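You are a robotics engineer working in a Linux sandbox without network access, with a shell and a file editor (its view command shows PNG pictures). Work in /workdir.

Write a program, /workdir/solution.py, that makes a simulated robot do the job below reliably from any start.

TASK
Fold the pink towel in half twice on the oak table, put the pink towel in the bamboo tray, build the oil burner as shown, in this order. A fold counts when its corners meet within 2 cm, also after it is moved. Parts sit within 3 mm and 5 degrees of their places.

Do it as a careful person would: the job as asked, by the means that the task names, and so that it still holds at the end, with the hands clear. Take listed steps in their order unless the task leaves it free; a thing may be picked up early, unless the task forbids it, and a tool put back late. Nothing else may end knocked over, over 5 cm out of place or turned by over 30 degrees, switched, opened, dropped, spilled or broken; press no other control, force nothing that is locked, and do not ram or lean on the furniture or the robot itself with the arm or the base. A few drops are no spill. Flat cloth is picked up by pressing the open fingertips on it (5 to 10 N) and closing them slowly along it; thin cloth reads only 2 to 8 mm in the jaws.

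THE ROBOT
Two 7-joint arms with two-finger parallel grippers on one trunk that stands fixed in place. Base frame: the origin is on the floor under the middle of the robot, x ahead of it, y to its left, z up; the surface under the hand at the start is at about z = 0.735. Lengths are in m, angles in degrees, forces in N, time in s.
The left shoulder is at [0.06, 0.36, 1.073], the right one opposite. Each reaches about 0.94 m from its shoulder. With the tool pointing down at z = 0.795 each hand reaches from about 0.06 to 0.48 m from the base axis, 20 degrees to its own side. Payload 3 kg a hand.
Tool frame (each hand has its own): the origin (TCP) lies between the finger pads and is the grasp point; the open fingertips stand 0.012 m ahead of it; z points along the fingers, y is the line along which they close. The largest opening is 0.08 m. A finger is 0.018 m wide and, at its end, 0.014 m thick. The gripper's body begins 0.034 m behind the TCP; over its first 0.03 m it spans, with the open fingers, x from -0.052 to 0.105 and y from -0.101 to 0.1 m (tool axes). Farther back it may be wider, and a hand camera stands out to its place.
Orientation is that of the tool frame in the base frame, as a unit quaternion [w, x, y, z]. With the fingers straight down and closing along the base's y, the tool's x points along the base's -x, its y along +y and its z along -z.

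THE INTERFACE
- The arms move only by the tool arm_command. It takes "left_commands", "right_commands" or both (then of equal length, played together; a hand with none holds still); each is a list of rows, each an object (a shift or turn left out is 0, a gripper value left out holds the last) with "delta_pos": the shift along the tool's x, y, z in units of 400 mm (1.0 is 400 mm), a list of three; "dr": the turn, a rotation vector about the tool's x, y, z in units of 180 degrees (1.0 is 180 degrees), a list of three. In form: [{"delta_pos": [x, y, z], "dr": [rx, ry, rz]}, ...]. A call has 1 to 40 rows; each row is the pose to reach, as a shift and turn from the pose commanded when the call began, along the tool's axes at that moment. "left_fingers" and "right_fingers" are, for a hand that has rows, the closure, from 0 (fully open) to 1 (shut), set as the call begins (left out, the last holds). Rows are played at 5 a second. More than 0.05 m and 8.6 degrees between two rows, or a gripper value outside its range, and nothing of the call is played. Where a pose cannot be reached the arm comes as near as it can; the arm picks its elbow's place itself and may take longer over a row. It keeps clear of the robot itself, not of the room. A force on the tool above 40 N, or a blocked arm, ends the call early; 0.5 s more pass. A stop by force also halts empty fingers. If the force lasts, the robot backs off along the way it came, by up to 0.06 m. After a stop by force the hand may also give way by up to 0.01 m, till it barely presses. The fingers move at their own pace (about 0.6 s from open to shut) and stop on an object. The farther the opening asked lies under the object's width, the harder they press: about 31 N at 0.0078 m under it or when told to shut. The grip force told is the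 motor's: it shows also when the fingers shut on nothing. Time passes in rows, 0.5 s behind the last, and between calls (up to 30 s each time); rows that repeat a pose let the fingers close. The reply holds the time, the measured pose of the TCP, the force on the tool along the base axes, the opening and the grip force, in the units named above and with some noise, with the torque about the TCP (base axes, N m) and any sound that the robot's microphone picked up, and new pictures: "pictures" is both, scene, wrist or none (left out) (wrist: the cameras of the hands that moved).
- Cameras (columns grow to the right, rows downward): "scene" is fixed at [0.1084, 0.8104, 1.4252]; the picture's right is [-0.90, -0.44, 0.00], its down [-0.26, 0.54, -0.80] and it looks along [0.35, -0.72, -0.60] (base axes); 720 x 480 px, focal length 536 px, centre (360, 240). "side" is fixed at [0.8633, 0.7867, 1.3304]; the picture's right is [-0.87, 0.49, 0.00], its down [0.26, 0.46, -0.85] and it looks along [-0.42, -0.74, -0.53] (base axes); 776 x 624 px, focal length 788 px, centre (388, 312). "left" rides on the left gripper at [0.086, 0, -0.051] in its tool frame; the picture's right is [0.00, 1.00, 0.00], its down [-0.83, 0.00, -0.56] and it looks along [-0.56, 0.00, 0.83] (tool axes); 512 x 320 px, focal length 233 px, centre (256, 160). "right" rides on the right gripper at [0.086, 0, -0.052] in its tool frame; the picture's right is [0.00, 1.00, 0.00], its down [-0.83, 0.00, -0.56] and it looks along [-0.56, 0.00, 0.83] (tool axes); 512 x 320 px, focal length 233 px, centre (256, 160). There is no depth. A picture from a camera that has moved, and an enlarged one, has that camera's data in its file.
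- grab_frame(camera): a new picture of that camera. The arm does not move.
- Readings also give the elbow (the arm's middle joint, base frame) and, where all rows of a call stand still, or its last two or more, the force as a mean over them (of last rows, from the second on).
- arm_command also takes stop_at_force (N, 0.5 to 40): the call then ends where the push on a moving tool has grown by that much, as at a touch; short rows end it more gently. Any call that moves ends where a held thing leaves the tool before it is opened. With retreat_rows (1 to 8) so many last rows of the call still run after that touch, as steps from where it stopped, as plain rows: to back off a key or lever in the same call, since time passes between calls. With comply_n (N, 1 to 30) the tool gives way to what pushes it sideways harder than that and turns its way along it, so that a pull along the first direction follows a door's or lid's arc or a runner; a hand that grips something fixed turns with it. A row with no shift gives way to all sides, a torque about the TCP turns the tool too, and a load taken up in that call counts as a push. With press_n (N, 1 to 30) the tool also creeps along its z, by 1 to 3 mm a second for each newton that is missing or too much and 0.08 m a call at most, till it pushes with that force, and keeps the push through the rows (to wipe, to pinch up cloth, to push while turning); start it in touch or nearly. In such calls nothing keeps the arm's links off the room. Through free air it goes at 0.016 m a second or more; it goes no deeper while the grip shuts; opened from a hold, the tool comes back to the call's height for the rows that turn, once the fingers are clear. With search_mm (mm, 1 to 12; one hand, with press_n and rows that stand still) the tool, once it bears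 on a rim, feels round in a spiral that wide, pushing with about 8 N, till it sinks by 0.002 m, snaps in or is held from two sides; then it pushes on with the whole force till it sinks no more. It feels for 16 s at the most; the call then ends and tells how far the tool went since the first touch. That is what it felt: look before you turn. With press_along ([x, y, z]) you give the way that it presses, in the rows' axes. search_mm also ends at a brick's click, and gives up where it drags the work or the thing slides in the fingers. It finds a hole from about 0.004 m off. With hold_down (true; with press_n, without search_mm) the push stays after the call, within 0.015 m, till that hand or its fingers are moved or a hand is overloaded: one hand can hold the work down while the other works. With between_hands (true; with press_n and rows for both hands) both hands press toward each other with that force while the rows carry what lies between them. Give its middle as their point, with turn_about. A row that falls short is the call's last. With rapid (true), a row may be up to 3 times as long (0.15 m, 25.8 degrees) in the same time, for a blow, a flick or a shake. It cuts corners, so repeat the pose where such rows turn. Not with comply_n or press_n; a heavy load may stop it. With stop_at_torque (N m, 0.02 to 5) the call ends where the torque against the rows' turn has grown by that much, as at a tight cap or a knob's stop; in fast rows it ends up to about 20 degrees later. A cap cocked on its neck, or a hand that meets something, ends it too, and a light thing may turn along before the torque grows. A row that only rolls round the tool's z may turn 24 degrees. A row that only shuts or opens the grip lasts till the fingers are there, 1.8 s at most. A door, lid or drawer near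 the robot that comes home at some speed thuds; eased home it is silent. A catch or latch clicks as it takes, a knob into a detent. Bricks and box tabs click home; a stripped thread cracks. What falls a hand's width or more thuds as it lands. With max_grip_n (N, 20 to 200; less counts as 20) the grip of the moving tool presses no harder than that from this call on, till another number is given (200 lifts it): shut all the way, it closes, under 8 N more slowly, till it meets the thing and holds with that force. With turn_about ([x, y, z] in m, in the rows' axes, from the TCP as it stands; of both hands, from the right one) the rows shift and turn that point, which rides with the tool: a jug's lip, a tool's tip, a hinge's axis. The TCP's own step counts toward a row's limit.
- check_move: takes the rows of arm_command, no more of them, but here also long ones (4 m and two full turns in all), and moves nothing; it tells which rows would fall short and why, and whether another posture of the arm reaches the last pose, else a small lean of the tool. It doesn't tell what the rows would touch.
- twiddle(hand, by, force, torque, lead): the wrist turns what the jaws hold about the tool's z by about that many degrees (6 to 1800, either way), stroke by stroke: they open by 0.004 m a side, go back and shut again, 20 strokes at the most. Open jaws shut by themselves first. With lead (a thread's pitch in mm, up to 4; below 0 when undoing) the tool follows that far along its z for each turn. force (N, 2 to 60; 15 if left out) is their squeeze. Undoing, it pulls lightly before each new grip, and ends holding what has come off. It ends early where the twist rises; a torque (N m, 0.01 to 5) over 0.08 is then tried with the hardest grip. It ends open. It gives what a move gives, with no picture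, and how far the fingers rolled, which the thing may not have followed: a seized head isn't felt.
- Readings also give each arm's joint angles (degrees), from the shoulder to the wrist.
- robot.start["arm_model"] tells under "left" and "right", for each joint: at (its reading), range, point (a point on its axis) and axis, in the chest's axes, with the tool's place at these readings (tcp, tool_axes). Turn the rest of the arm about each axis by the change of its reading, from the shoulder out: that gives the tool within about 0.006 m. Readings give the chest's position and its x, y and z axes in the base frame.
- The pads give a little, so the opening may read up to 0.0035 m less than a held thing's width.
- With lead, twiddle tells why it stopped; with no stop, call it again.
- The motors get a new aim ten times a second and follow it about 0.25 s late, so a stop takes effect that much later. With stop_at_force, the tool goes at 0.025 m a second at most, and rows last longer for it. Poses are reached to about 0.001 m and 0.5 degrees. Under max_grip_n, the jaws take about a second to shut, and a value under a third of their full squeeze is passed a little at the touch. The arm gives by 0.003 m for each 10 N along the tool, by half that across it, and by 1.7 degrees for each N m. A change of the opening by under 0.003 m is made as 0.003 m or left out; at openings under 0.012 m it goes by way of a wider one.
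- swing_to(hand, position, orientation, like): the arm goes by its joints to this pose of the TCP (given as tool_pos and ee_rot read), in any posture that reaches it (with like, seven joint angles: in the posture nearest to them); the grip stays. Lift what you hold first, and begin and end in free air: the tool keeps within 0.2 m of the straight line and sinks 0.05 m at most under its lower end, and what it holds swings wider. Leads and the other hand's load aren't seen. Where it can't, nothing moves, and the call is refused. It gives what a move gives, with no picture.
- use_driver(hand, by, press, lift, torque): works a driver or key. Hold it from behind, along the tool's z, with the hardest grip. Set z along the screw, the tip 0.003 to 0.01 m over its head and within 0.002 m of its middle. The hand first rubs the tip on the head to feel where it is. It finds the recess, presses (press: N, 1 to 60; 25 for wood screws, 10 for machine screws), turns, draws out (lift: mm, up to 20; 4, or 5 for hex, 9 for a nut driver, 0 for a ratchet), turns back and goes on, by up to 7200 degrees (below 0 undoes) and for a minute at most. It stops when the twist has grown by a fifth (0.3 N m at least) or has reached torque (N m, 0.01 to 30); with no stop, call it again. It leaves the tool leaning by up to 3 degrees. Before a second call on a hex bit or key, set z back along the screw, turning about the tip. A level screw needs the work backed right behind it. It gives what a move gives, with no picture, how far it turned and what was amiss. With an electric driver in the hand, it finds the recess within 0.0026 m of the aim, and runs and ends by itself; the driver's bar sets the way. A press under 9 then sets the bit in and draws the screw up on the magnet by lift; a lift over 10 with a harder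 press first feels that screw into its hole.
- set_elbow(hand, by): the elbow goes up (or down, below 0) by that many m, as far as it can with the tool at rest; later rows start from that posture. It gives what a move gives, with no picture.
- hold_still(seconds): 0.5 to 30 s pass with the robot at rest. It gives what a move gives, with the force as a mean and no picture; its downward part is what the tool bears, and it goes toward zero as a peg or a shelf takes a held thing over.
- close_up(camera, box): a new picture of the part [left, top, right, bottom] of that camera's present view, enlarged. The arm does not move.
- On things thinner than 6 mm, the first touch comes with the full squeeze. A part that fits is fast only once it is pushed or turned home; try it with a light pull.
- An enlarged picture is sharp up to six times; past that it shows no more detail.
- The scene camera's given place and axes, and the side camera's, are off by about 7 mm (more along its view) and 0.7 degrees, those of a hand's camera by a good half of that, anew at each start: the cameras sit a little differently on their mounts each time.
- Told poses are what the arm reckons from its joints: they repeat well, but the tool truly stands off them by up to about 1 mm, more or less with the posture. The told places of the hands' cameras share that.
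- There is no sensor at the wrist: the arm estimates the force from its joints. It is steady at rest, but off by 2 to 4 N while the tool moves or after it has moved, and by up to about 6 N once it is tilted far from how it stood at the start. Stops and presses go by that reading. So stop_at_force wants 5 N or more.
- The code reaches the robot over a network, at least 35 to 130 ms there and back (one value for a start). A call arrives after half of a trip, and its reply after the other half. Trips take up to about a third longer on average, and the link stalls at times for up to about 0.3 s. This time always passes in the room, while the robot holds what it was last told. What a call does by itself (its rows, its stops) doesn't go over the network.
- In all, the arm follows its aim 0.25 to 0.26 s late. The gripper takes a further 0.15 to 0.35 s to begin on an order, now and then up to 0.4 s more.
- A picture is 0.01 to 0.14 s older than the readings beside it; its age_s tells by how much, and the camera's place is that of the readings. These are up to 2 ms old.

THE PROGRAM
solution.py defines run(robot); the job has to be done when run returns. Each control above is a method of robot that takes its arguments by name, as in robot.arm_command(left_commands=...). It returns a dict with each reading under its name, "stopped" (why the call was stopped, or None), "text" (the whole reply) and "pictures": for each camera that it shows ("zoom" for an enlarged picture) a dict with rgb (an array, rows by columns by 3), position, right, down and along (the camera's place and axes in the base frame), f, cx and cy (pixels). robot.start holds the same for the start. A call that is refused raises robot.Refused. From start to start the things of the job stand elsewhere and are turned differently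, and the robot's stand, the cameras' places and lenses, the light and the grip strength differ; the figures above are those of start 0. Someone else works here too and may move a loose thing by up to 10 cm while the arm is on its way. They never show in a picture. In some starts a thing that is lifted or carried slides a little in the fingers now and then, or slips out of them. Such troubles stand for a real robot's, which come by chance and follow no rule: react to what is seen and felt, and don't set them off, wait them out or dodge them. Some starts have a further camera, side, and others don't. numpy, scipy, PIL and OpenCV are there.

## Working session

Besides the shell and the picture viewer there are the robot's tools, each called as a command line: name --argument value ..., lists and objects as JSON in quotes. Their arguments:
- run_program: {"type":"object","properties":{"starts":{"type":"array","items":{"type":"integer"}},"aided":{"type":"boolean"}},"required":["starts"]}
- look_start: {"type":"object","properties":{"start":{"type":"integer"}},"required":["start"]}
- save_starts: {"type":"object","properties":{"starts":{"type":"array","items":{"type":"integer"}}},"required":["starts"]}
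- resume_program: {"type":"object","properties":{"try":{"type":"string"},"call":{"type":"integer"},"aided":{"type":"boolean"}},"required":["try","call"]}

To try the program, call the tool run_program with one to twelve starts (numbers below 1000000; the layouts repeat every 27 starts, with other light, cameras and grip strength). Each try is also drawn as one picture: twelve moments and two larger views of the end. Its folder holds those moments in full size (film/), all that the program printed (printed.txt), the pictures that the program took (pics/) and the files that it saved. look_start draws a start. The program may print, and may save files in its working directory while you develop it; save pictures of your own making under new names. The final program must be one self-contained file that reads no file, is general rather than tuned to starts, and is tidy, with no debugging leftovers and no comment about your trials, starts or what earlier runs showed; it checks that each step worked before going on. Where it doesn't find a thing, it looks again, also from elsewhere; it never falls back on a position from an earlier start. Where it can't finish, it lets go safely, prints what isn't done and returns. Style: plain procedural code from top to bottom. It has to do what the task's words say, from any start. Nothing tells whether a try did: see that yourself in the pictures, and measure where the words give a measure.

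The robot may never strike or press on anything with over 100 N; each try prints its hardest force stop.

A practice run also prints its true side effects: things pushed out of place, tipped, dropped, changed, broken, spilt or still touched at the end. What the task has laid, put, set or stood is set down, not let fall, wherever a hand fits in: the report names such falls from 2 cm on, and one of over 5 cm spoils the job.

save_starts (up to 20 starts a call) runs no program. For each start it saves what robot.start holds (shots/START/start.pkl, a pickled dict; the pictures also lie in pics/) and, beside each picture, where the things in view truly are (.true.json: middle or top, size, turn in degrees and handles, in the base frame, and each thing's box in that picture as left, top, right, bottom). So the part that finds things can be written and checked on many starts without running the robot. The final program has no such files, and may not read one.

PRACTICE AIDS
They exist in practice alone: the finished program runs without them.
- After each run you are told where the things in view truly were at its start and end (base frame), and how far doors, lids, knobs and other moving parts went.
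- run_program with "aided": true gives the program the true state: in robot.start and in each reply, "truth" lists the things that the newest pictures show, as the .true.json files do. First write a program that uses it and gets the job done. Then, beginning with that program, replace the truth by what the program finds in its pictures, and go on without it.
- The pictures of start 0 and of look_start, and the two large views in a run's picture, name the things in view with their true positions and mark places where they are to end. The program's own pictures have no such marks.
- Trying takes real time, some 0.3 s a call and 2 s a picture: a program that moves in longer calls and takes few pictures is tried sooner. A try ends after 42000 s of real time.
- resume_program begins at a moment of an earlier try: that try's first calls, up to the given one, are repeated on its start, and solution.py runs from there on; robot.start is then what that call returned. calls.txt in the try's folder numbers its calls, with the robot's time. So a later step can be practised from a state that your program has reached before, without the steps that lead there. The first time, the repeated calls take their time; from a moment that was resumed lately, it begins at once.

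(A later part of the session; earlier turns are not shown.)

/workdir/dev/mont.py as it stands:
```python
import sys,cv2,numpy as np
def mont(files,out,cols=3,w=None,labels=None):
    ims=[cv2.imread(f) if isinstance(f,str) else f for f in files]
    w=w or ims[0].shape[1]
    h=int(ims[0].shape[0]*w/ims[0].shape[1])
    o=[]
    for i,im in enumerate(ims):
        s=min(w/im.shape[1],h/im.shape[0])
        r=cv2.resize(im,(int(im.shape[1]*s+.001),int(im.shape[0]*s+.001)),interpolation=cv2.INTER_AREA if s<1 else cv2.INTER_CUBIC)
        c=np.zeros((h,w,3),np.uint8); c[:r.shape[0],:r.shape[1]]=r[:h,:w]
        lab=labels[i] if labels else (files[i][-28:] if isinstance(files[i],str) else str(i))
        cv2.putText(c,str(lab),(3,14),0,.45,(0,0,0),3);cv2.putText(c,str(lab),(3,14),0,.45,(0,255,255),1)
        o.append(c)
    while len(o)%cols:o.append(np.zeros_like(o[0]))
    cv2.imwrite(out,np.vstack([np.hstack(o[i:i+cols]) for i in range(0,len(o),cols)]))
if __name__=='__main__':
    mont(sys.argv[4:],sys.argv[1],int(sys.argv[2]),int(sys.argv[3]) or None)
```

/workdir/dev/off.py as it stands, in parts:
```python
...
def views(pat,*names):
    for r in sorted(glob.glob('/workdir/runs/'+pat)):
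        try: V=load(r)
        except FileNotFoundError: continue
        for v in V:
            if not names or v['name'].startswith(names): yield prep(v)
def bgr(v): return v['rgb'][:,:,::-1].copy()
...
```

```bash
cd /workdir; ls; ls runs | tail -30; cat src/a_head.py src/b_motion.py
```

```text
dev
pics
runs
shots
solution.py
src
start0
tmp
012_start21
013_start21
014_start21
015_start0
015_start11
015_start17
015_start2
015_start5
015_start8
016_start21
017_start0
017_start1
017_start10
017_start11
017_start2
017_start3
017_start4
017_start5
017_start6
017_start7
017_start8
017_start9
018_start1
018_start11
018_start15
018_start16
018_start18
018_start19
018_start2
018_start8
"""Fold a towel twice, lay it in the bamboo tray, then build the oil burner."""
import cv2
import numpy as np
from scipy import ndimage, optimize
from scipy.spatial.transform import Rotation

HANDS = ('left', 'right')
SIDE = {'left': 1, 'right': -1}
OTHER = {'left': 'right', 'right': 'left'}
TABLE = 0.735
UP = np.array([0.0, 0.0, 1.0])

# Radius and height of each part, the radius where it is gripped, and how far under its top the grasp point lies.
PARTS = {
    'tealight': dict(radius=0.019, height=0.016, held=0.019, depth=-0.002),
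    'chimney': dict(radius=0.029, height=0.068, held=0.029, depth=0.010),
    'dish': dict(radius=0.029, height=0.021, held=0.029, depth=0.002),
    'bottle': dict(radius=0.0125, height=0.061, held=0.010, depth=0.004),
}

state = {}
world = {}


class Trouble(Exception):
    """A step that cannot be finished."""


# ---------------------------------------------------------------- geometry

def unit(v):
    v = np.asarray(v, float)
    return v / np.linalg.norm(v)


def at(p, z):
    return np.array([p[0], p[1], z], float)


def heading(degrees):
    return np.array([np.cos(np.radians(degrees)), np.sin(np.radians(degrees)), 0.0])


def bearing(v):
    return np.degrees(np.arctan2(v[1], v[0]))


def apart(a, b):
    return float(np.hypot(a[0] - b[0], a[1] - b[1]))


def down(yaw=0.0, pitch=0.0):
    """Fingers down. At yaw 0 the camera is on the robot's side; at pitch 34 it looks straight down."""
    return Rotation.from_euler('ZY', [yaw, 180 + pitch], degrees=True).as_matrix()


def leaned(R, toward, degrees):
    """The orientation R with the top of the hand leaned toward a level direction."""
    return Rotation.from_rotvec(np.cross(UP, unit(at(toward, 0))) * np.radians(degrees)).as_matrix() @ R


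def yaw_of(hand, R):
    """The hand's yaw, counted within the range of its wrist."""
    middle = -60 * SIDE[hand]
    return middle + (bearing(R[:, 1]) - 90 - middle + 180) % 360 - 180


def ring(centre, radius, count=16):
    angles = np.linspace(0, 2 * np.pi, count, endpoint=False)
    return np.asarray(centre, float) + radius * np.stack([np.cos(angles), np.sin(angles), 0 * angles], 1)


def outline(corners, count=20):
    return np.concatenate([np.linspace(a, b, count, endpoint=False)
                           for a, b in zip(corners, np.roll(corners, -1, 0))])


def rectangle(centre, yaw, length, width):
    u, v = heading(yaw) * length / 2, heading(yaw + 90) * width / 2
    return np.asarray(centre, float) + np.array([u + v, -u + v, -u - v, u - v])


# ---------------------------------------------------------------- moving

def call(name, **arguments):
    reply = getattr(state['robot'], name)(**arguments)
    if 'left_tool_pos' in reply:
        state['now'] = reply
    return reply


def pose(hand):
    w, x, y, z = state['now'][hand + '_ee_rot']
    return np.array(state['now'][hand + '_tool_pos']), Rotation.from_quat([x, y, z, w]).as_matrix()


def gap(hand):
    return state['now'][hand + '_finger_gap']


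def play(paths, openings=None, **options):
    """Play a list of poses for each hand. True if all were played and the last one was reached."""
    count = len(next(iter(paths.values())))
    for first in range(0, count, 40):
        arguments = dict(options)
        for hand, path in paths.items():
            p0, R0 = pose(hand)
            arguments[hand + '_commands'] = [
                {'delta_pos': (R0.T @ (p - p0) / 0.4).tolist(),
                 'dr': (Rotation.from_matrix(R0.T @ R).as_rotvec() / np.pi).tolist()}
                for p, R in path[first:first + 40]]
            if openings and hand in openings:
                arguments[hand + '_fingers'] = float(np.clip(1 - openings[hand] / 0.08, 0, 1))
        reply = call('arm_command', **arguments)
        log_reply(reply, options)  # DEV
        if reply['stopped'] or 'out of reach' in reply['text']:
            return False
    return True


def between(hand, a, b, share):
    """The pose part way from a to b; the wrist turns the way that its range allows."""
    yaws = [yaw_of(hand, R) for R in (a[1], b[1])]
    tilts = [Rotation.from_matrix(down(yaw).T @ R).as_rotvec() for yaw, R in zip(yaws, (a[1], b[1]))]
    tilt = Rotation.from_rotvec(tilts[0] + (tilts[1] - tilts[0]) * share).as_matrix()
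    return a[0] + (b[0] - a[0]) * share, down(yaws[0] + (yaws[1] - yaws[0]) * share) @ tilt


def move(*stops, step=0.045, rest=0, openings=None, **options):
    """Go along straight lines through stops, each a dict of hand: (position, orientation)."""
    last = {hand: pose(hand) for hand in stops[0]}
    paths = {hand: [] for hand in last}
    for stop in stops:
        count = 1
        for hand, (p, R) in stop.items():
            half = between(hand, last[hand], (p, R), 0.5)[1]
            turn = sum(np.degrees(Rotation.from_matrix(half.T @ end).magnitude()) for end in (last[hand][1], R))
            count = max(count, int(np.ceil(max(np.linalg.norm(p - last[hand][0]) / step, turn / 7.8))))
        for hand in stop:
            paths[hand] += [between(hand, last[hand], stop[hand], (k + 1) / count) for k in range(count)]
        last = stop
    return play({hand: path + path[-1:] * rest for hand, path in paths.items()}, openings, **options)


def stay(hands, rows=1, openings=None, **options):
    return play({hand: [pose(hand)] * rows for hand in hands}, openings, **options)


def strain(hand, p, R):
    """How far a pose lies outside the arm's easy range (m); 0 within it."""
    shoulder = np.array([0.06, 0.36 * SIDE[hand], 1.073])
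    flange = p - 0.207 * R[:, 2] - shoulder
    along = flange @ R[:, 2]
    span = np.hypot(along, np.linalg.norm(flange - along * R[:, 2]) - 0.088)
    turn = SIDE[hand] * (yaw_of(hand, R) - bearing(p - shoulder))
    return max(0, 0.245 - span, span - 0.70, (turn - 105) / 1000, (-195 - turn) / 1000)


def parking(hand):
    return np.array([0.52, (0.46 if hand == 'left' else -0.46), 1.1]), down(-60 * SIDE[hand])


def travel(goals, height=0.92, openings=None, rest=0):
    """Rise, cross over and come down to the goals."""
    up, over = {}, {}
    for hand, (p, R) in goals.items():
        p0, R0 = pose(hand)
        up[hand] = at(p0, max(p0[2], height)), R0
        over[hand] = at(p, max(p[2], height)), R
    stops = [stop for stop, before in ((up, {h: pose(h) for h in goals}), (over, up), (goals, over))
             if stop is over or any(np.linalg.norm(stop[h][0] - before[h][0]) > 0.003 for h in goals)]
    return move(*stops, openings=openings, rest=rest)


def park(*hands):
    away = {hand: parking(hand) for hand in hands if np.linalg.norm(pose(hand)[0] - parking(hand)[0]) > 0.02}
    if away:
        travel(away, 0.95)


# ---------------------------------------------------------------- keeping clear

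def obstacles(skip=None):
    """Points on everything that a hand must not touch."""
    front, middle = world['front'], world['middle']
    heights = np.arange(0.75, 1.25, 0.03)
    points = [[(front - 0.01, y, z) for y in middle + np.arange(0.59, 0.85, 0.03) for z in heights],
              [(x, middle + 0.59, z) for x in front - np.arange(0.01, 0.3, 0.03) for z in heights],
              outline(rectangle(at(world['bamboo'], TABLE + 0.02), 0, 0.28, 0.226), 30)]
    for z in heights[:12]:
        points += [ring((0.06, y, z), 0.09) for y in (0.36, -0.36)]
    if 'leaflet' in world:
        a, b = world['leaflet']
        back = np.cross(unit(b - a), UP)
        points += [np.linspace(a, b, 30) + rise * (UP + 0.45 * back) for rise in np.arange(0, 0.28, 0.015)]
    if 'tray' in world:
        points.append(outline(rectangle(at(world['tray'][0], TABLE + 0.009), world['tray'][1], 0.268, 0.218), 30))
    if 'base' in world:
        points.append(base_outline(*world['base']))
    for part in world.get('parts', []):
        if part is not skip:
            shape = PARTS[part['kind']]
            points += [ring(part['foot'] + UP * shape['height'] * share, shape['radius']) for share in (0.4, 0.7, 1)]
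    return np.concatenate(points)


def clearance(p, R, opening, points):
    """The least distance from the hand at this pose to the points and to the table."""
    inner = opening / 2
    boxes = np.array([
        [(-0.009, inner, -0.012), (0.009, inner + 0.014, 0.012)],
        [(-0.011, inner, -0.04), (0.011, inner + 0.026, -0.012)],
        [(-0.052, 0, -0.11), (0.035, 0.101, -0.034)],
        [(0.0, 0, -0.11), (0.11, 0.025, -0.034)],
        [(-0.08, 0, -0.3), (0.08, 0.08, -0.11)]])
    local = (points - p) @ R
    local = local[np.abs(local).max(1) < 0.33]
    local[:, 1] = np.abs(local[:, 1])
    outside = np.maximum(np.maximum(boxes[:, :1] - local, local - boxes[:, 1:]), 0)
    lowest = min(p[2] + R[2] @ (x, y, -0.034) for x, y in ((-0.052, 0.1), (-0.052, -0.1), (0.11, 0.025), (0.11, -0.025)))
    return min(np.linalg.norm(outside, axis=2).min(initial=1.0), lowest - TABLE)


def base_outline(centre, yaw, count=12):
    """Points round the top edge of the burner's base."""
    u, v = heading(yaw), heading(yaw + 90)
    angles = np.linspace(-np.pi / 2, np.pi / 2, count)[:, None]
    half = np.concatenate([0.045 * u + 0.04 * (np.cos(angles) * u + np.sin(angles) * v),
                           np.linspace(0.04, -0.04, count // 2)[:, None] * u + 0.04 * v])
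    return centre + np.concatenate([half, -half])
```

```bash
cd /workdir; cat src/c_see.py; cat dev/k1.py; cat dev/aid.py; cat dev/devlib.py; cat dev/mk.sh; cat dev/pk.py dev/off.py
```

```text
# ---------------------------------------------------------------- cameras

def project(view, points):
    d = np.asarray(points, float) - view['position']
    depth = np.maximum(d @ view['along'], 1e-3)
    return np.stack([view['cx'] + view['f'] * (d @ view['right']) / depth,
                     view['cy'] + view['f'] * (d @ view['down']) / depth], -1)


def rays(view, pixels):
    pixels = np.asarray(pixels, float)
    return (view['along'] + (pixels[..., :1] - view['cx']) / view['f'] * view['right']
            + (pixels[..., 1:] - view['cy']) / view['f'] * view['down'])


def locate(view, pixels, z):
    """Where the rays through these pixels meet the level z."""
    ray = rays(view, pixels)
    return view['position'] + ray * (z - view['position'][2]) / np.minimum(ray[..., 2:], -1e-3)


def sample(image, pixels):
    """The image's values at pixels (any shape by 2); NaN outside it."""
    flat = np.asarray(pixels, np.float32).reshape(-1, 2) - 0.5
    count = len(flat)
    grid = np.pad(flat, ((0, -count % 512), (0, 0))).reshape(-1, 512, 2)
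    values = cv2.remap(image, grid, None, cv2.INTER_LINEAR, borderValue=(np.nan,) * 4)
    return values.reshape(-1, *image.shape[2:])[:count].reshape(*np.shape(pixels)[:-1], *image.shape[2:])


def finger_mask(view):
    """The pixels that the fingers hide."""
    p, R = view['tool']
    mask = np.zeros(view['rgb'].shape[:2], np.uint8)
    for side in (-1, 1):
        corners = [(x * wide, side * (view['gap'] / 2 + y), z) for z, wide, thick in ((0.013, 0.0105, 0.0155), (-0.04, 0.014, 0.03))
                   for x in (-1, 1) for y in (-0.0015, thick)]
        hull = cv2.convexHull(project(view, p + np.array(corners) @ R.T).round().astype(np.int32))
        cv2.fillConvexPoly(mask, hull, 1)
    return mask > 0


def on_table(points, margin=0.0):
    depth, across = points[..., 0] - world['front'], points[..., 1] - world['middle']
    return (depth > margin) & (depth < 0.68 - margin) & (np.abs(across) < 0.6 - margin)


def pixel_grid(view):
    rows, columns = view['rgb'].shape[:2]
    return np.stack(np.meshgrid(np.arange(columns) + 0.5, np.arange(rows) + 0.5), -1)


# ---------------------------------------------------------------- seeing the towel

def pinkness(view):
    r, g, b = cv2.split(cv2.GaussianBlur(view['rgb'].astype(np.float32), (0, 0), 0.8))
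    return (r - g - 1.3 * np.abs(g - b)) / (r + 30)


def towel_mask(view):
    pink = pinkness(view)
    pink[~on_table(locate(view, pixel_grid(view), TABLE), -0.05)] = -1
    core = ndimage.binary_opening(pink > 0.13, iterations=2)
    loose = ndimage.binary_opening(pink > 0.03)
    labels, count = ndimage.label(loose)
    if not core.any():
        return core
    loose = ndimage.binary_fill_holes(labels == 1 + np.argmax(ndimage.sum(core, labels, range(1, count + 1))))
    level = ndimage.maximum_filter(ndimage.median_filter(pink, 3), 7) / 2 - 0.04
    return loose & (ndimage.binary_erosion(loose, iterations=3) | (pink > level))


def towel_outline(view, z=TABLE + 0.003):
    """The towel's outline, counter-clockwise in steps of 2 mm, or None; also whether all of it is in view."""
    mask = towel_mask(view)
    if mask.sum() < 300:
        return None, False
    hidden = finger_mask(view)
    hidden[[0, -1]] = hidden[:, [0, -1]] = True
    whole = not (ndimage.binary_dilation(mask, iterations=2) & hidden).any()
    fine = cv2.resize(cv2.GaussianBlur(mask.astype(np.float32), (0, 0), 0.7), None, fx=3, fy=3) > 0.45
    contour = max(cv2.findContours(fine.astype(np.uint8), cv2.RETR_EXTERNAL, cv2.CHAIN_APPROX_NONE)[0], key=len)
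    points = locate(view, (contour[:, 0] + 0.5) / 3, z)
    points = ndimage.uniform_filter1d(points, 7, axis=0, mode='wrap')
    if signed_area(points) < 0:
        points = points[::-1]
    run = np.r_[0, np.cumsum(np.linalg.norm(np.diff(points, axis=0), axis=1))]
    steps = np.arange(0, run[-1], 0.002)
    return np.stack([np.interp(steps, run, points[:, k]) for k in range(3)], 1), whole


def signed_area(points):
    x, y = points[:, 0], points[:, 1]
    return float(x @ np.roll(y, -1) - y @ np.roll(x, -1)) / 2


def outline_corners(edge):
    """Convex corners of an outline as (index, how much like a corner of flat cloth it is)."""
    def turn(reach):
        a, b = edge - np.roll(edge, reach, 0), np.roll(edge, -reach, 0) - edge
        return np.degrees(np.arctan2(a[:, 0] * b[:, 1] - a[:, 1] * b[:, 0], (a * b).sum(1)))

    near, far = turn(5), turn(16)
    peaks = np.nonzero((near + far == ndimage.maximum_filter1d(near + far, 31, mode='wrap')) & (far > 40))[0]
    return [(i, min(near[i], far[i], 80) / 80 - max(0, abs(near[i] - far[i]) - 12) / 80 - max(0, far[i] - 110) / 60) for i in peaks]


def hem_pairs(edge):
    """Pairs of corners that may end one hem, the likeliest first, as (score, first index, second index)."""
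    corners, pairs = outline_corners(edge), []
    for i, first in corners:
        for j, second in corners:
            run = np.roll(edge, -i, 0)[:(j - i) % len(edge) + 1]
            length = apart(edge[i], edge[j])
            if 0.15 < length < 0.42:
                bulge = np.abs(np.cross(run - edge[i], unit(edge[j] - edge[i]))[:, 2]).max()
                detour = len(run) * 0.002 / length - 1
                across = abs(edge[i, 1] - edge[j, 1])
                pairs.append((first + second + 2 * length + 4 * across - 12 * bulge - 2 * detour, i, j))
    return sorted(pairs, reverse=True)


def best_pose(hand,p,pitch,opening,points,prefer):
    best=None
    for yaw in SIDE[hand]*np.arange(-220,101,10):
        R=down(yaw,pitch)
        if max(strain(hand,p+UP*d,R) for d in (0,.06,.12))>0.005: continue
        c=min(clearance(p+UP*d,R,opening,points) for d in (0,.03))
        score=min(c,.015)-abs(yaw-prefer)*2e-5-abs(pitch)*1e-4
        if best is None or score>best[0]: best=(score,R,c,yaw)
    return best
def hold_height(part,foot): s=PARTS[part['kind']]; return foot+UP*(s['height']-s['depth'])
def clear_away(y0):
    h='left'; f,m=world['front'],world['middle']
    for part in sorted(world['parts'],key=lambda p:-p['foot'][1]):
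        s=PARTS[part['kind']]; lim=y0+.394+s['radius']+(.115 if s['height']>.03 else .04)
        if part['foot'][1]>lim: continue
        pts=obstacles(part); op=min(.08,2*s['held']+.024)
        spots=[np.array([f+x,m+y,TABLE]) for x in np.arange(.1,.5,.02) for y in np.arange(.3,.56,.02)]
        tr=rectangle(*world['tray'],.27,.22)[:,:2].astype(np.float32)
        def ok(p):
            d=cv2.pointPolygonTest(tr,(float(p[0]),float(p[1])),True)
            if d>0: p[2]=.739
            return p[1]>lim+.01 and abs(d)>s['radius']+.012 and strain(h,p+UP*.1,down(-40))==0 and np.linalg.norm((pts-p)[pts[:,2]<.82,:2],axis=1).min()>s['radius']+.01 and all(apart(p,o['foot'])>.09 for o in world['parts'] if o is not part) and apart(p,world['base'][0])>.13
        spots=sorted([p for p in spots if ok(p)],key=lambda p:apart(p,part['foot']))
        best=None
        for spot in spots[:3]:
          for pitch in (0,10,20,30,40):
            a=best_pose(h,hold_height(part,part['foot']),pitch,op,pts,-40); b=best_pose(h,hold_height(part,spot),pitch,op,pts,-40)
            if a and b and (best is None or a[0]+b[0]>best[0]+.001): best=(a[0]+b[0],a,b,spot)
        if not best: print('no plan',part); continue
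        _,a,b,spot=best
        for n in range(3):
            p=hold_height(part,part['foot']); travel({h:(p+UP*.06,a[1])},.90,{h:op},rest=1); grab(h,'pre '+part['kind']); t=true_part(part)
            if t is None or apart(t['centre'],part['foot'])<.003: break
            part['foot']=at(t['centre'],t['foot_top_z'][0])
        move({h:(p,a[1])},step=.02,rest=1); stay([h],1,{h:0},max_grip_n=20); q=hold_height(part,spot)
        if travel({h:(q+UP*.012,b[1])},.885): move({h:(q,b[1])},step=.002,stop_at_force=5)
        else: print('LOST',part['kind'])
        stay([h],1,{h:op},max_grip_n=200); move({h:(at(pose(h)[0],.9),pose(h)[1])}); part['foot']=spot; print('moved',part['kind'],end='; ')
def look(h,target,dist,name,yaw=0):
    for pitch in (21,30,10,0,40,-10,-20):
        R=down(yaw,pitch); p=target-dist*R@unit([-.365,0,.931])-R@[.086,0,-.051]
        if strain(h,p,R)==0 and clearance(p,R,.08,obstacles())>.02: break
    travel({h:(p,R)},.88,{h:.08},rest=1); return grab(h,name)
def tow(tag,h=None):
    if h: grab(h,tag)
    t=truth('pink towel')
    if not t: print(tag,'no towel'); return None
    t=t[0]; c=np.array(t['own_corners']); print(tag,' '.join(mm(p) for p in c),'open',t['lies_open'],'top',t['top_z']); return c
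def facing(h,n,pref):
    return pref+(bearing(n)+90-pref+90)%180-90
def pinch(spec,opening=.04,lean=5,out=.005,z=.74,force=6,n=3):
    # hand -> (edge point, outward normal, R)
    g={h:(at(p-(opening/2-out)*nn,z+.011),leaned(R,nn,lean)) for h,(p,nn,R) in spec.items()}
    travel({h:(p+UP*.028,R) for h,(p,R) in g.items()},.86,{h:opening for h in g})
    move({h:(p+UP*.004,R) for h,(p,R) in g.items()},step=.005,stop_at_force=8)
    stay(g,3,press_n=force)
    for h in g: grab(h,'pressed')
    d=(opening-2*(z-.735))/(n+1) if z>.741 else .01
    for k in range(1,n+1):
        play({h:[(pose(h)[0]-spec[h][1]*d/2*s,pose(h)[1]) for s in (.5,1)] for h in g},{h:opening-k*d for h in g},press_n=force)
    stay(g,1,{h:0 for h in g},press_n=force)
    for h in g: grab(h,'pinched')
    print('pinched',' | '.join(mm(pose(h)[0])+' gap '+mm1([gap(h)]) for h in g))
def first_grasp(e,i,j):
    spec={}; pts=obstacles(); ends=sorted((i,j),key=lambda k:-e[k,1])
    for h,k in zip(HANDS,ends):
        best=None
        for d in (1,-1):
          for s in (9,13,17):
            q=e[(k+d*s)%len(e)]; t=unit(e[(k+d*(s+6))%len(e)]-e[(k+d*(s-6))%len(e)])*d; n=np.array([t[1],-t[0],0])
            hem=(d==1)==(k==i)
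            for pref in (-45*SIDE[h],-135*SIDE[h],45*SIDE[h]):
              for pitch in (0,-10,10):
                R=down(facing(h,n,pref),pitch); p=at(q-.015*n,.751); RL=leaned(R,n,5)
                turn=90-bearing(e[ends[0]]-e[ends[1]])
                if strain(h,p+UP*.05,RL)>0 or not -170<SIDE[h]*(yaw_of(h,R)+turn)<30: continue
                c=clearance(p,RL,.04,pts); sc=min(c,.02)+.004*hem-s*2e-4-abs(pitch)*2e-4-abs(SIDE[h]*(yaw_of(h,R)+turn)+70)*2e-5
                if best is None or sc>best[0]: best=(sc,(q,n,R),c,hem,s,pitch)
        spec[h]=best[1]; print(h,'clear',mm([best[2]]),'hem',best[3],'s',best[4],'pitch',best[5],'yaw',round(yaw_of(h,best[1][2])))
    return spec
def run(robot):
    try: job(robot)
    finally: dump()
def job(robot):
    aided_world(robot); n=state['lay']['n']; f,m,b=world['front'],world['middle'],world['bamboo']; yb=b[1]+.115
    tr=outline(rectangle(*world['tray'],.27,.22),50); y0=yb+.04; yc=y0+.197
    xe=max(f+.025,.06+np.sqrt(max(0,.315**2-(y0+.02+.36)**2))-.01); print('xe',mm([xe-f]),'overlap',mm([y0+.394-tr[tr[:,0]<xe+.146,1].min(initial=9)]))
    park('right'); clear_away(y0); park('left')
    c=np.array([t for t in LAYOUTS[n] if t['name']=='pink towel'][0]['centre'])
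    for k in range(2):
        v=look('right',at(c,TABLE),.36,'heap'); e,whole=towel_outline(v)
        if apart(e.mean(0),c)<.04: break
        c=e.mean(0)
    tow('heap'); _,i,j=hem_pairs(e)[0]; spec=first_grasp(e,i,j)
    pinch(spec,out=.003)
    P={h:pose(h) for h in HANDS}; turn=90-bearing(P['left'][0]-P['right'][0]); w=apart(P['left'][0],P['right'][0])/2
    RR={h:down(yaw_of(h,P[h][1])+turn) for h in HANDS}
    def both(x,w,z): return {h:(np.array([x,yc+SIDE[h]*w,z]),RR[h]) for h in HANDS}
    move({h:(at(P[h][0]-[.01,0,0],.81),P[h][1]) for h in HANDS},both(xe+.1,max(w,.125),1.07),step=.035)
    move(both(xe+.1,.2,1.07),step=.005,stop_at_force=6); w=apart(pose('left')[0],pose('right')[0])/2-.004; print('taut',mm([2*w]),mm1([gap('left'),gap('right')])); tow('hang0','right')
    move(both(xe-.04,w,1.07),both(xe-.01,w,1.03),both(xe+.19,w,.85),both(xe+.2,w,.81),both(xe+.17,w,.775),step=.03)
    stay(HANDS,1,{h:.05 for h in HANDS}); move(both(xe+.17,w,.87)); park('left')
    look('right',np.array([xe+.1,yc,TABLE]),.38,'laid'); c=tow('laid')
    near=np.argsort(c[:,0])[:2]; l,r=near[np.argsort(-c[near,1])]; far={0:3,1:2,2:1,3:0}
    if abs(apart(c[l],c[r])-.392)>.012: print('NOT CLEAN'); return
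    e=unit(at(c[l]-c[r],0)); nn=np.array([-e[1],e[0],0])
    pinch({'left':(c[l]-.02*e,nn,down(facing('left',nn,-90))),'right':(c[r]+.02*e,nn,down(facing('right',nn,90)))})
    if min(gap(h) for h in HANDS)<.001: print('MISSED'); return
    P={h:pose(h) for h in HANDS}; w=apart(P['left'][0],P['right'][0])/2; RR={'left':down(-90),'right':down(90)}
    move({h:(at(P[h][0],.79),P[h][1]) for h in HANDS},both(xe+.1,w,.95),both(xe+.1,w,1.06),both(xe-.045,w,1.05),step=.035,rest=3); tow('hang','right')
    move(both(xe-.01,w,1.015),both(xe+.156,w,.875),step=.025); grab('left','half'); c=tow('half','right')
    A,B=c[far[l]],c[far[r]]; e=unit(at(A-B,0)); nn=np.array([-e[1],e[0],0]); RR={h:down(facing(h,nn,-90*SIDE[h])) for h in HANDS}
    def near_edge(s,z): return {h:(at((A+B)/2+SIDE[h]*w*e-nn*s,z),RR[h]) for h in HANDS}
    z=(.764,.774)[n%2]
    move(near_edge(.13,.862),near_edge(.08,.815),near_edge(.036,z),step=.02); grab('left','down'); tow(f'down {z}','right')
    move(near_edge(.028,z+.002),near_edge(.015,z+.006),near_edge(.015,.84),step=.008,openings={h:.06 for h in HANDS}); park('left')
    look('right',np.array([xe+.07,yc,TABLE]),.3,'fold1'); c=tow('fold1'); print('  F1',mm1((c[l]-c[far[l]])[:2]),mm1((c[r]-c[far[r]])[:2]))
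    A=(c[l]+c[far[l]])/2; B=(c[r]+c[far[r]])/2; e=unit(at(A-B,0)); nn=np.array([-e[1],e[0],0]); D=(.025,.05,.073)[n%3]; R0=down(facing('right',e,0))
    pinch({'right':(A-D*nn,e,R0)},opening=.044,lean=8,out=.007,z=.742); c=tow(f'held D={D}'); B=(c[r]+c[far[r]])/2; G=pose('right')[0]
    def to_end(s,z): return {'right':(at(B-D*nn+e*s,z),R0)}
    move({'right':(at(G-.005*e,.785),R0)},to_end(.30,.86),to_end(.19,.915),step=.025); tow('top','right')
    move(to_end(.11,.85),to_end(.045,.782),step=.02); tow('down2','right')
    move(to_end(.035,.78),to_end(.015,.778),to_end(-.03,.782),to_end(-.04,.84),step=.015,openings={'right':.04})
    look('right',np.array([xe+.07,y0+.1,TABLE]),.25,'fold2'); c=tow('fold2'); order=[far[r],r,l,far[l]]
    spread=lambda c:mm([max(apart(p,q) for p in c for q in c)])+' : '+' '.join(mm((c[k]-c[order[0]])[:2]) for k in order[1:])
    print('  F2',spread(c)); A=c.mean(0)
    if (n//2)%2==0:
        out=-e; p=A-.06*nn; R0=down(facing('right',e,0)); R1=down(-90); lay=np.array([-1.,0,0]); L=.197; side=np.array([0,-.013,0])
    else:
        out=nn; p=A+.075*e; R0=down(facing('right',nn,90)); R1=down(0); lay=np.array([0,1.,0]); L=.146; side=np.array([-.023,0,0])
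    pinch({'right':(p,out,R0)},opening=.066,lean=11,out=.01,z=.746); c=tow(f'held4 L={L}'); print('  H4',spread(c)); G=pose('right')[0]; top=.745+L
    move({'right':(at(G-.01*out,.8),R0)},{'right':(at(G-(L-.08)*out,top-.02),R0)},{'right':(at(G-(L-.06)*out,top+.02),R0)},step=.02); c=tow('lifted','right')
    def in_tray(s,z): return {'right':(at(b+side+lay*(s-L/2),z),R1)}
    move(in_tray(-.01,top+.02),step=.03,rest=2); tow('over','right')
    move(in_tray(.01,top-.025),in_tray(L-.055,.778),step=.015); tow('in','right')
    move(in_tray(L-.05,.78),in_tray(L-.04,.79),in_tray(L-.04,.85),step=.008,openings={'right':.07})
    look('right',b,.3,'end'); c=tow('end'); print('  END',spread(c),'rel',mm(c.mean(0)-b),'centre',mm(truth('pink towel')[0]['centre']-b))
PICS=[]
def keep(name,view,r):
    PICS.append((name,{k:v for k,v in view.items()},r.get('truth'),{k:v for k,v in state['now'].items() if k not in('pictures','truth','text','arm_model')},dict(state.get('lay',{}))))
def dump():
    for n,v,*_ in PICS:
        if 'rgb' in v: v['png']=cv2.imencode('.png',v.pop('rgb'))[1].tobytes()
    pickle.dump(PICS,open('pics.pkl','wb'))
def grab(h,name=''):
    r=call('grab_frame',camera=h); v=r['pictures'][h]; v['hand']=h; v['tool']=pose(h); v['gap']=gap(h); v.update({k:np.array(v[k],float) for k in('position','right','down','along')}); keep(name,v,r); state['truth']=r.get('truth') or []; return v
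def zoom(h,box,name=''):
    r=call('close_up',camera=h,box=[int(b) for b in box]); v=r['pictures']['zoom']; v['hand']=h; v['tool']=pose(h); v['gap']=gap(h); v.update({k:np.array(v[k],float) for k in('position','right','down','along')}); keep(name,v,r); state['truth']=r.get('truth') or []; return v
def truth(name=None): return [x for x in state.get('truth',[]) if name in (None,x['name'])]
def aided_world(robot):
    state['robot']=robot; state['now']=robot.start
    T=robot.start['truth']; best=None
    for s,L in LAYOUTS.items():
        d=sum(min([apart(t.get('centre',t.get('top')),u.get('centre',u.get('top'))) for u in L if u['name']==t['name']] or [0]) for t in T)
        if best is None or d<best[0]: best=(d,s)
    L=LAYOUTS[best[1]]; state['lay']={'n':best[1]}; g=lambda n:[t for t in L if t['name']==n]
    b=g('bamboo tray')[0]; b=np.array(b.get('top') or b['centre'])
    world.update(bamboo=b,front=b[0]-.2,middle=b[1]+.345)
    t=g('burner parts tray')[0]; world['tray']=(np.array(t['centre']),t['yaw']+90)
    t=g('burner base')[0]; world['base']=(at(t['centre'],.753),t['yaw'])
    if g('oil burner leaflet'):
        t=g('oil burner leaflet')[0]; r=rectangle(at(t['centre'],TABLE),t['yaw'],.42,.193); r=r[np.argsort(r[:,0])[:2]]; world['leaflet']=r[np.argsort(r[:,1])]
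    world['parts']=[{'kind':KIND[t['name']],'foot':at(t['centre'],t['foot_top_z'][0])} for t in L if t['name'] in KIND]
    print('layout',best[1],'front',round(world['front'],3),'middle',round(world['middle'],3))
def true_part(part):
    c=[t for t in truth() if KIND.get(t['name'])==part['kind']]
    return min(c,key=lambda t:apart(t['centre'],part['foot'])) if c else None
def tp(t): return 'none' if t is None else f"{mm(t['centre'])} tilt {t['tilt']} foot {t['foot_top_z'][0]}"
import builtins, pickle, time
_LOG=open('log.txt','w')
def print(*a,**k): builtins.print(*a,**k,file=_LOG,flush=True)
def mm(v): return ','.join(f'{x*1000:.0f}' for x in v)
def mm1(v): return ','.join(f'{x*1000:.1f}' for x in v)
def extra(r): return ' '.join(l for l in r['text'].split('\n') if not l.startswith(('left_','right_','chest','t:','left joints','right joints')))
def log_reply(r,options={}):
    e=extra(r).replace('; the commanded pose is now the measured one','').replace(' (the readings are from after the stop)','')
    if e and not ('stop_at_force' in options and 'limit' not in e and 'left the tool' not in e and 'reach' not in e): print(f"  [{r['t']}] {e[:330]}")
def truth(name=None):
    t=state['now'].get('truth') or []
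    return [x for x in t if name in (None,x['name'])]
KIND={'unlit tealight':'tealight','burner chimney':'chimney','oil dish':'dish','geranium oil bottle':'bottle'}
#!/bin/bash
cd /workdir; cat src/a_head.py dev/devlib.py "$@" > solution.py; python3 -c "import ast;ast.parse(open('/workdir/solution.py').read())"
import pickle,glob,cv2,numpy as np,sys
sys.path.insert(0,'/workdir/dev')
from mont import mont
def load(run):
    out=[]
    for n,v,t,now,lay in pickle.load(open(run+'/pics.pkl','rb')):
        v=dict(v); v['rgb']=cv2.imdecode(np.frombuffer(v.pop('png'),np.uint8),1); v.update(name=n,truth=t,now=now,lay=lay,run=run); out.append(v)
    return out
if __name__=='__main__':
    # pk.py glob cols width names(comma) [from to]
    V=[v for r in sorted(glob.glob('/workdir/runs/'+sys.argv[1])) for v in load(r) if any(v['name'].startswith(k) for k in sys.argv[4].split(','))]
    if len(sys.argv)>5: V=V[int(sys.argv[5]):int(sys.argv[6])]
    mont([v['rgb'][:,:,::-1].copy() for v in V],'/workdir/tmp/a.png',int(sys.argv[2]),int(sys.argv[3]),labels=[v['run'].split('start')[1]+' '+v['name'] for v in V]); print(len(V))
# offline access to the solution's parts
import sys,glob; sys.path.insert(0,'/workdir/dev')
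from pk import load
from mont import mont
from layouts import LAYOUTS
for f in sorted(glob.glob('/workdir/src/[a-e]_*.py')): exec(compile(open(f).read(),f,'exec'))
def mm(v): return ','.join(f'{x*1000:.0f}' for x in v)
def mm1(v): return ','.join(f'{x*1000:.1f}' for x in v)
KIND={'unlit tealight':'tealight','burner chimney':'chimney','oil dish':'dish','geranium oil bottle':'bottle'}
def prep(v):
    h=v['hand']; state['now']=v['now']
    if 'tool' not in v: v['tool']=pose(h); v['gap']=gap(h)
    for k in('position','right','down','along'): v[k]=np.array(v[k],float)
    L=LAYOUTS[v['lay']['n']]; b=[t for t in L if t['name']=='bamboo tray'][0]; b=np.array(b.get('top') or b['centre'])
    world.update(bamboo=b,front=b[0]-.2,middle=b[1]+.345); return v
def views(pat,*names):
    for r in sorted(glob.glob('/workdir/runs/'+pat)):
        try: V=load(r)
        except FileNotFoundError: continue
        for v in V:
            if not names or v['name'].startswith(names): yield prep(v)
def bgr(v): return v['rgb'][:,:,::-1].copy()
def draw(im,v,P,col=(255,0,0),closed=True):
    cv2.polylines(im,[((project(v,P)-.5)*16).round().astype(np.int32)],closed,col,1,cv2.LINE_AA,4)
def label(im,v,P,s,col=(255,0,0)):
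    u,w=project(v,P); cv2.circle(im,(int(u),int(w)),3,col,1); cv2.putText(im,s,(int(u)+4,int(w)),0,.4,col)
def tag(v): return v['run'].split('/')[-1].replace('_start','/')+' '+v['name']
```

```bash
cd /workdir; for r in runs/018_start*; do echo "== $r"; cat $r/log.txt; done
```

```text
== runs/018_start1
layout 1 front 0.245 middle 0.01
xe 48 overlap -31
moved bottle; moved bottle; moved dish; heap 547,69,738 411,-7,738 619,-118,739 653,107,739 open 0.34 top 0.797
left clear 0 hem True s 9 pitch 0 yaw -98
right clear 32 hem True s 9 pitch 0 yaw 36
pinched 622,95,752 gap 0.0 | 586,-105,755 gap 3.4
taut 391 0.0,2.9
hang0 518,16,738 350,-214,762 446,-212,1038 396,-217,754 open 0.24 top 1.061
laid 465,-75,738 213,-109,756 455,-217,738 239,-244,746 open 0.31 top 0.786
NOT CLEAN
== runs/018_start11
layout 11 front 0.295 middle -0.09
xe 54 overlap -39
moved bottle; moved dish; heap 451,-36,738 380,-173,738 612,-160,740 484,32,738 open 0.33 top 0.796
left clear 41 hem True s 9 pitch 0 yaw -34
right clear 23 hem False s 9 pitch 0 yaw 165
pinched 482,-4,756 gap 0.0 | 589,-166,752 gap 13.3
taut 390 0.0,11.8
hang0 428,-71,739 387,-333,815 457,-308,1037 455,-317,746 open 0.23 top 1.074
laid 427,-117,739 295,-309,744 554,-310,738 303,-360,745 open 0.36 top 0.783
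NOT CLEAN
== runs/018_start15
layout 15 front 0.395 middle -0.04
xe 25 overlap -9
moved dish; heap 618,-23,738 508,-133,738 723,-195,739 734,19,739 open 0.34 top 0.799
left clear 36 hem True s 9 pitch 0 yaw -89
right clear 23 hem True s 9 pitch 0 yaw 51
pinched 706,-2,751 gap 4.1 | 684,-194,753 gap 4.3
taut 308 4.1,4.2
hang0 535,152,796 536,-213,784 530,-176,1063 518,144,1059 open 0.08 top 1.074
laid 417,160,738 440,-186,740 606,-140,773 556,143,747 open 0.67 top 0.781
NOT CLEAN
== runs/018_start16
layout 16 front 0.345 middle -0.09
xe 25 overlap -159
moved chimney; heap 556,-91,738 495,-235,738 723,-213,739 623,-21,740 open 0.33 top 0.794
left clear 41 hem True s 9 pitch 0 yaw -49
right clear 7 hem True s 17 pitch 0 yaw 92
pinched 612,-50,751 gap 4.2 | 676,-186,758 gap 3.9
  [38.9] stops so far: 1, the hardest at 52 N stopped in row 12 (left hand): the force on the tool passed its limit at 52 N
taut 178 4.2,3.9
hang0 516,24,750 433,-244,738 543,-173,964 486,15,1008 open 0.12 top 1.024
  [44.8] stops so far: 1, the hardest at 52 N
  [46.2] stops so far: 1, the hardest at 52 N
  [47.4] stops so far: 1, the hardest at 52 N
  [50.5] stops so far: 1, the hardest at 52 N
  [53.3] stops so far: 1, the hardest at 52 N
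laid 374,58,738 292,-157,744 566,-221,738 493,14,747 open 0.52 top 0.783
NOT CLEAN
== runs/018_start18
layout 18 front 0.245 middle -0.04
xe 82 overlap -9
moved chimney; heap 480,47,738 373,-65,738 592,-120,739 566,93,741 open 0.34 top 0.798
left clear 36 hem True s 9 pitch 0 yaw -69
right clear 17 hem True s 9 pitch -10 yaw 62
pinched 547,65,751 gap 5.0 | 553,-133,753 gap 4.0
taut 310 5.0,4.0
hang0 425,155,795 412,-215,778 446,-170,1049 423,144,1060 open 0.1 top 1.074
laid 329,163,738 295,-225,741 535,-170,738 449,138,747 open 0.75 top 0.775
pinched 358,140,751 gap 1.5 | 328,-208,750 gap 4.7
hang 259,-75,738 281,-230,1036 178,-230,797 423,-64,770 open 0.27 top 1.052
half 259,-76,738 481,-227,864 255,-234,754 440,-72,769 open 0.32 top 0.879
  [87.3] right hand out of reach, approached as far as the arm can: row 14 (row 14: joint 4 at its end (1 is at the shoulder); short by 0.006 m and 1.0 degrees)
down 0.764 259,-76,738 305,-365,853 246,-222,759 435,-78,764 open 0.36 top 0.868
  [89.2] right hand out of reach, approached as far as the arm can: row 1 (row 1: joint 4 at its end (1 is at the shoulder); short by 0.004 m and 0.0 degrees)
fold1 259,-76,738 328,-413,755 246,-222,760 435,-78,764 open 0.39 top 0.801
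  F1 -176.0,2.0 82.0,-191.0
pinched 365,-109,753 gap 4.3
held D=0.025 264,-73,738 328,-413,755 247,-221,762 434,-82,765 open 0.36 top 0.8
top 282,-115,827 336,-343,754 271,-159,756 358,-94,755 open 0.23 top 0.911
down2 250,-216,738 346,-352,748 272,-161,748 356,-143,753 open 0.23 top 0.794
  [115.6] right hand out of reach, approached as far as the arm can: row 10 (row 10: joint 4 at its end (1 is at the shoulder); short by 0.015 m and 0.0 degrees)
  [116.9] right hand out of reach, approached as far as the arm can: row 1 (row 1: joint 4 at its end (1 is at the shoulder); short by 0.032 m and 0.0 degrees)
fold2 235,-252,738 352,-368,747 279,-152,739 347,-165,778 open 0.25 top 0.793
  F2 228 : 73,-216 -44,-100 68,-13
  [118.4] right hand out of reach, approached as far as the arm can: row 1 (row 1: joint 4 at its end (1 is at the shoulder); short by 0.021 m and 0.0 degrees)
pinched 360,-179,763 gap 15.5
held4 L=0.146 260,-244,738 407,-275,769 267,-150,738 319,-97,777 open 0.22 top 0.798
  H4 199 : 140,-125 -7,-94 52,53
lifted 402,-275,808 431,-275,781 347,-128,811 394,-146,898 open 0.16 top 0.941
over 336,-452,810 347,-472,759 436,-363,743 473,-410,880 open 0.14 top 0.935
in 331,-396,743 349,-475,747 441,-347,742 491,-329,756 open 0.2 top 0.806
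end 333,-405,743 360,-486,745 441,-349,743 498,-323,743 open 0.22 top 0.804
  END 214 : -81,-137 -108,-56 57,26 rel -37,-6,3 centre 9,3,23
== runs/018_start19
layout 19 front 0.295 middle -0.04
xe 32 overlap -72
moved tealight; heap 530,-27,738 396,-103,738 601,-217,739 639,7,739 open 0.34 top 0.797
left clear 19 hem True s 17 pitch 0 yaw -97
right clear 20 hem True s 9 pitch 0 yaw 41
  [35.5] stopped in row 2 (right hand): the held thing left the tool
pinched 604,-25,752 gap 2.4 | 567,-196,754 gap 3.0
  [38.8] stopped in row 3 (left hand): the held thing left the tool
taut 392 0.0,3.0
hang0 513,-37,739 370,-274,782 445,-282,1065 454,-297,769 open 0.22 top 1.073
laid 474,-107,739 253,-195,751 508,-285,754 284,-306,746 open 0.33 top 0.787
NOT CLEAN
== runs/018_start2
layout 2 front 0.345 middle -0.09
xe 25 overlap -31
moved chimney; moved tealight; moved bottle; heap 551,-6,738 428,-101,738 634,-185,740 641,35,741 open 0.34 top 0.799
left clear 38 hem False s 9 pitch 0 yaw 8
right clear 21 hem True s 9 pitch -10 yaw 50
pinched 628,-2,752 gap 4.4 | 596,-180,753 gap 4.1
taut 288 4.4,3.7
hang0 412,101,813 468,-269,778 484,-220,1054 482,76,1045 open 0.16 top 1.071
laid 341,114,739 334,-280,742 606,-260,738 610,96,740 open 0.94 top 0.768
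pinched 372,93,750 gap 3.0 | 366,-260,751 gap 7.8
hang 332,108,1024 324,-277,1028 319,-282,772 336,110,774 open 0.13 top 1.048
half 533,108,852 525,-277,855 359,-280,743 371,112,738 open 0.61 top 0.875
down 0.764 417,106,745 394,-282,743 354,-273,745 372,110,738 open 0.51 top 0.766
fold1 394,108,753 373,-279,747 353,-274,742 370,110,738 open 0.51 top 0.762
  F1 24.0,-2.0 20.0,-5.0
pinched 454,79,752 gap 8.1
held D=0.073 400,106,761 373,-279,748 353,-274,742 381,115,738 open 0.5 top 0.762
top 367,-72,914 373,-279,747 353,-274,742 411,-41,864 open 0.3 top 0.92
down2 359,-236,796 373,-282,747 353,-277,742 373,-191,777 open 0.26 top 0.796
fold2 352,-276,744 370,-286,744 351,-281,739 351,-270,755 open 0.27 top 0.776
  F2 25 : 19,-5 1,5 0,11
pinched 402,-205,758 gap 14.4
held4 L=0.146 355,-256,759 364,-275,752 354,-254,743 356,-252,770 open 0.24 top 0.794
  H4 24 : 10,-21 1,-2 2,2
lifted 446,-264,915 453,-284,898 350,-271,744 453,-269,918 open 0.19 top 0.939
over 484,-474,901 455,-484,883 467,-336,758 475,-476,915 open 0.2 top 0.943
in 488,-384,762 455,-399,750 468,-334,757 474,-376,785 open 0.2 top 0.811
end 487,-391,755 455,-404,747 477,-339,758 458,-374,769 open 0.22 top 0.789
  END 69 : -22,-65 10,-52 -19,-35 rel -76,58,17 centre -13,-19,20
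== runs/018_start8
layout 8 front 0.295 middle -0.04
xe 32 overlap -31
moved bottle; moved bottle; moved dish; heap 498,57,738 431,-84,738 660,-74,739 541,123,738 open 0.33 top 0.801
left clear 27 hem True s 9 pitch 0 yaw -37
right clear 22 hem True s 9 pitch -10 yaw 69
pinched 541,83,756 gap 0.0 | 624,-84,754 gap 6.5
taut 391 0.0,4.1
hang0 481,-36,739 419,-320,796 442,-229,1042 437,-286,762 open 0.23 top 1.076
laid 450,-102,739 316,-323,738 560,-251,743 285,-281,743 open 0.35 top 0.788
NOT CLEAN
```

```bash
cd /workdir; python3 - <<'E'
import sys; sys.path.insert(0,'dev')
from off import *
ims=[];labs=[]
for s in (1,8,11,19,15,18):
    V=list(views(f'018_start{s}'))
    heap=[v for v in V if v['name']=='heap'][0]
    pr=[v for v in V if v['name']=='pressed'][:2]; pi=[v for v in V if v['name']=='pinched'][:2]
    for v in (heap,pr[0],pi[0],pr[1]): ims.append(bgr(v)); labs.append(f"{s} {v['name']} {v['hand']}")
mont(ims,'tmp/a.png',4,400,labels=labs)
E
```

```text
(no output)
```

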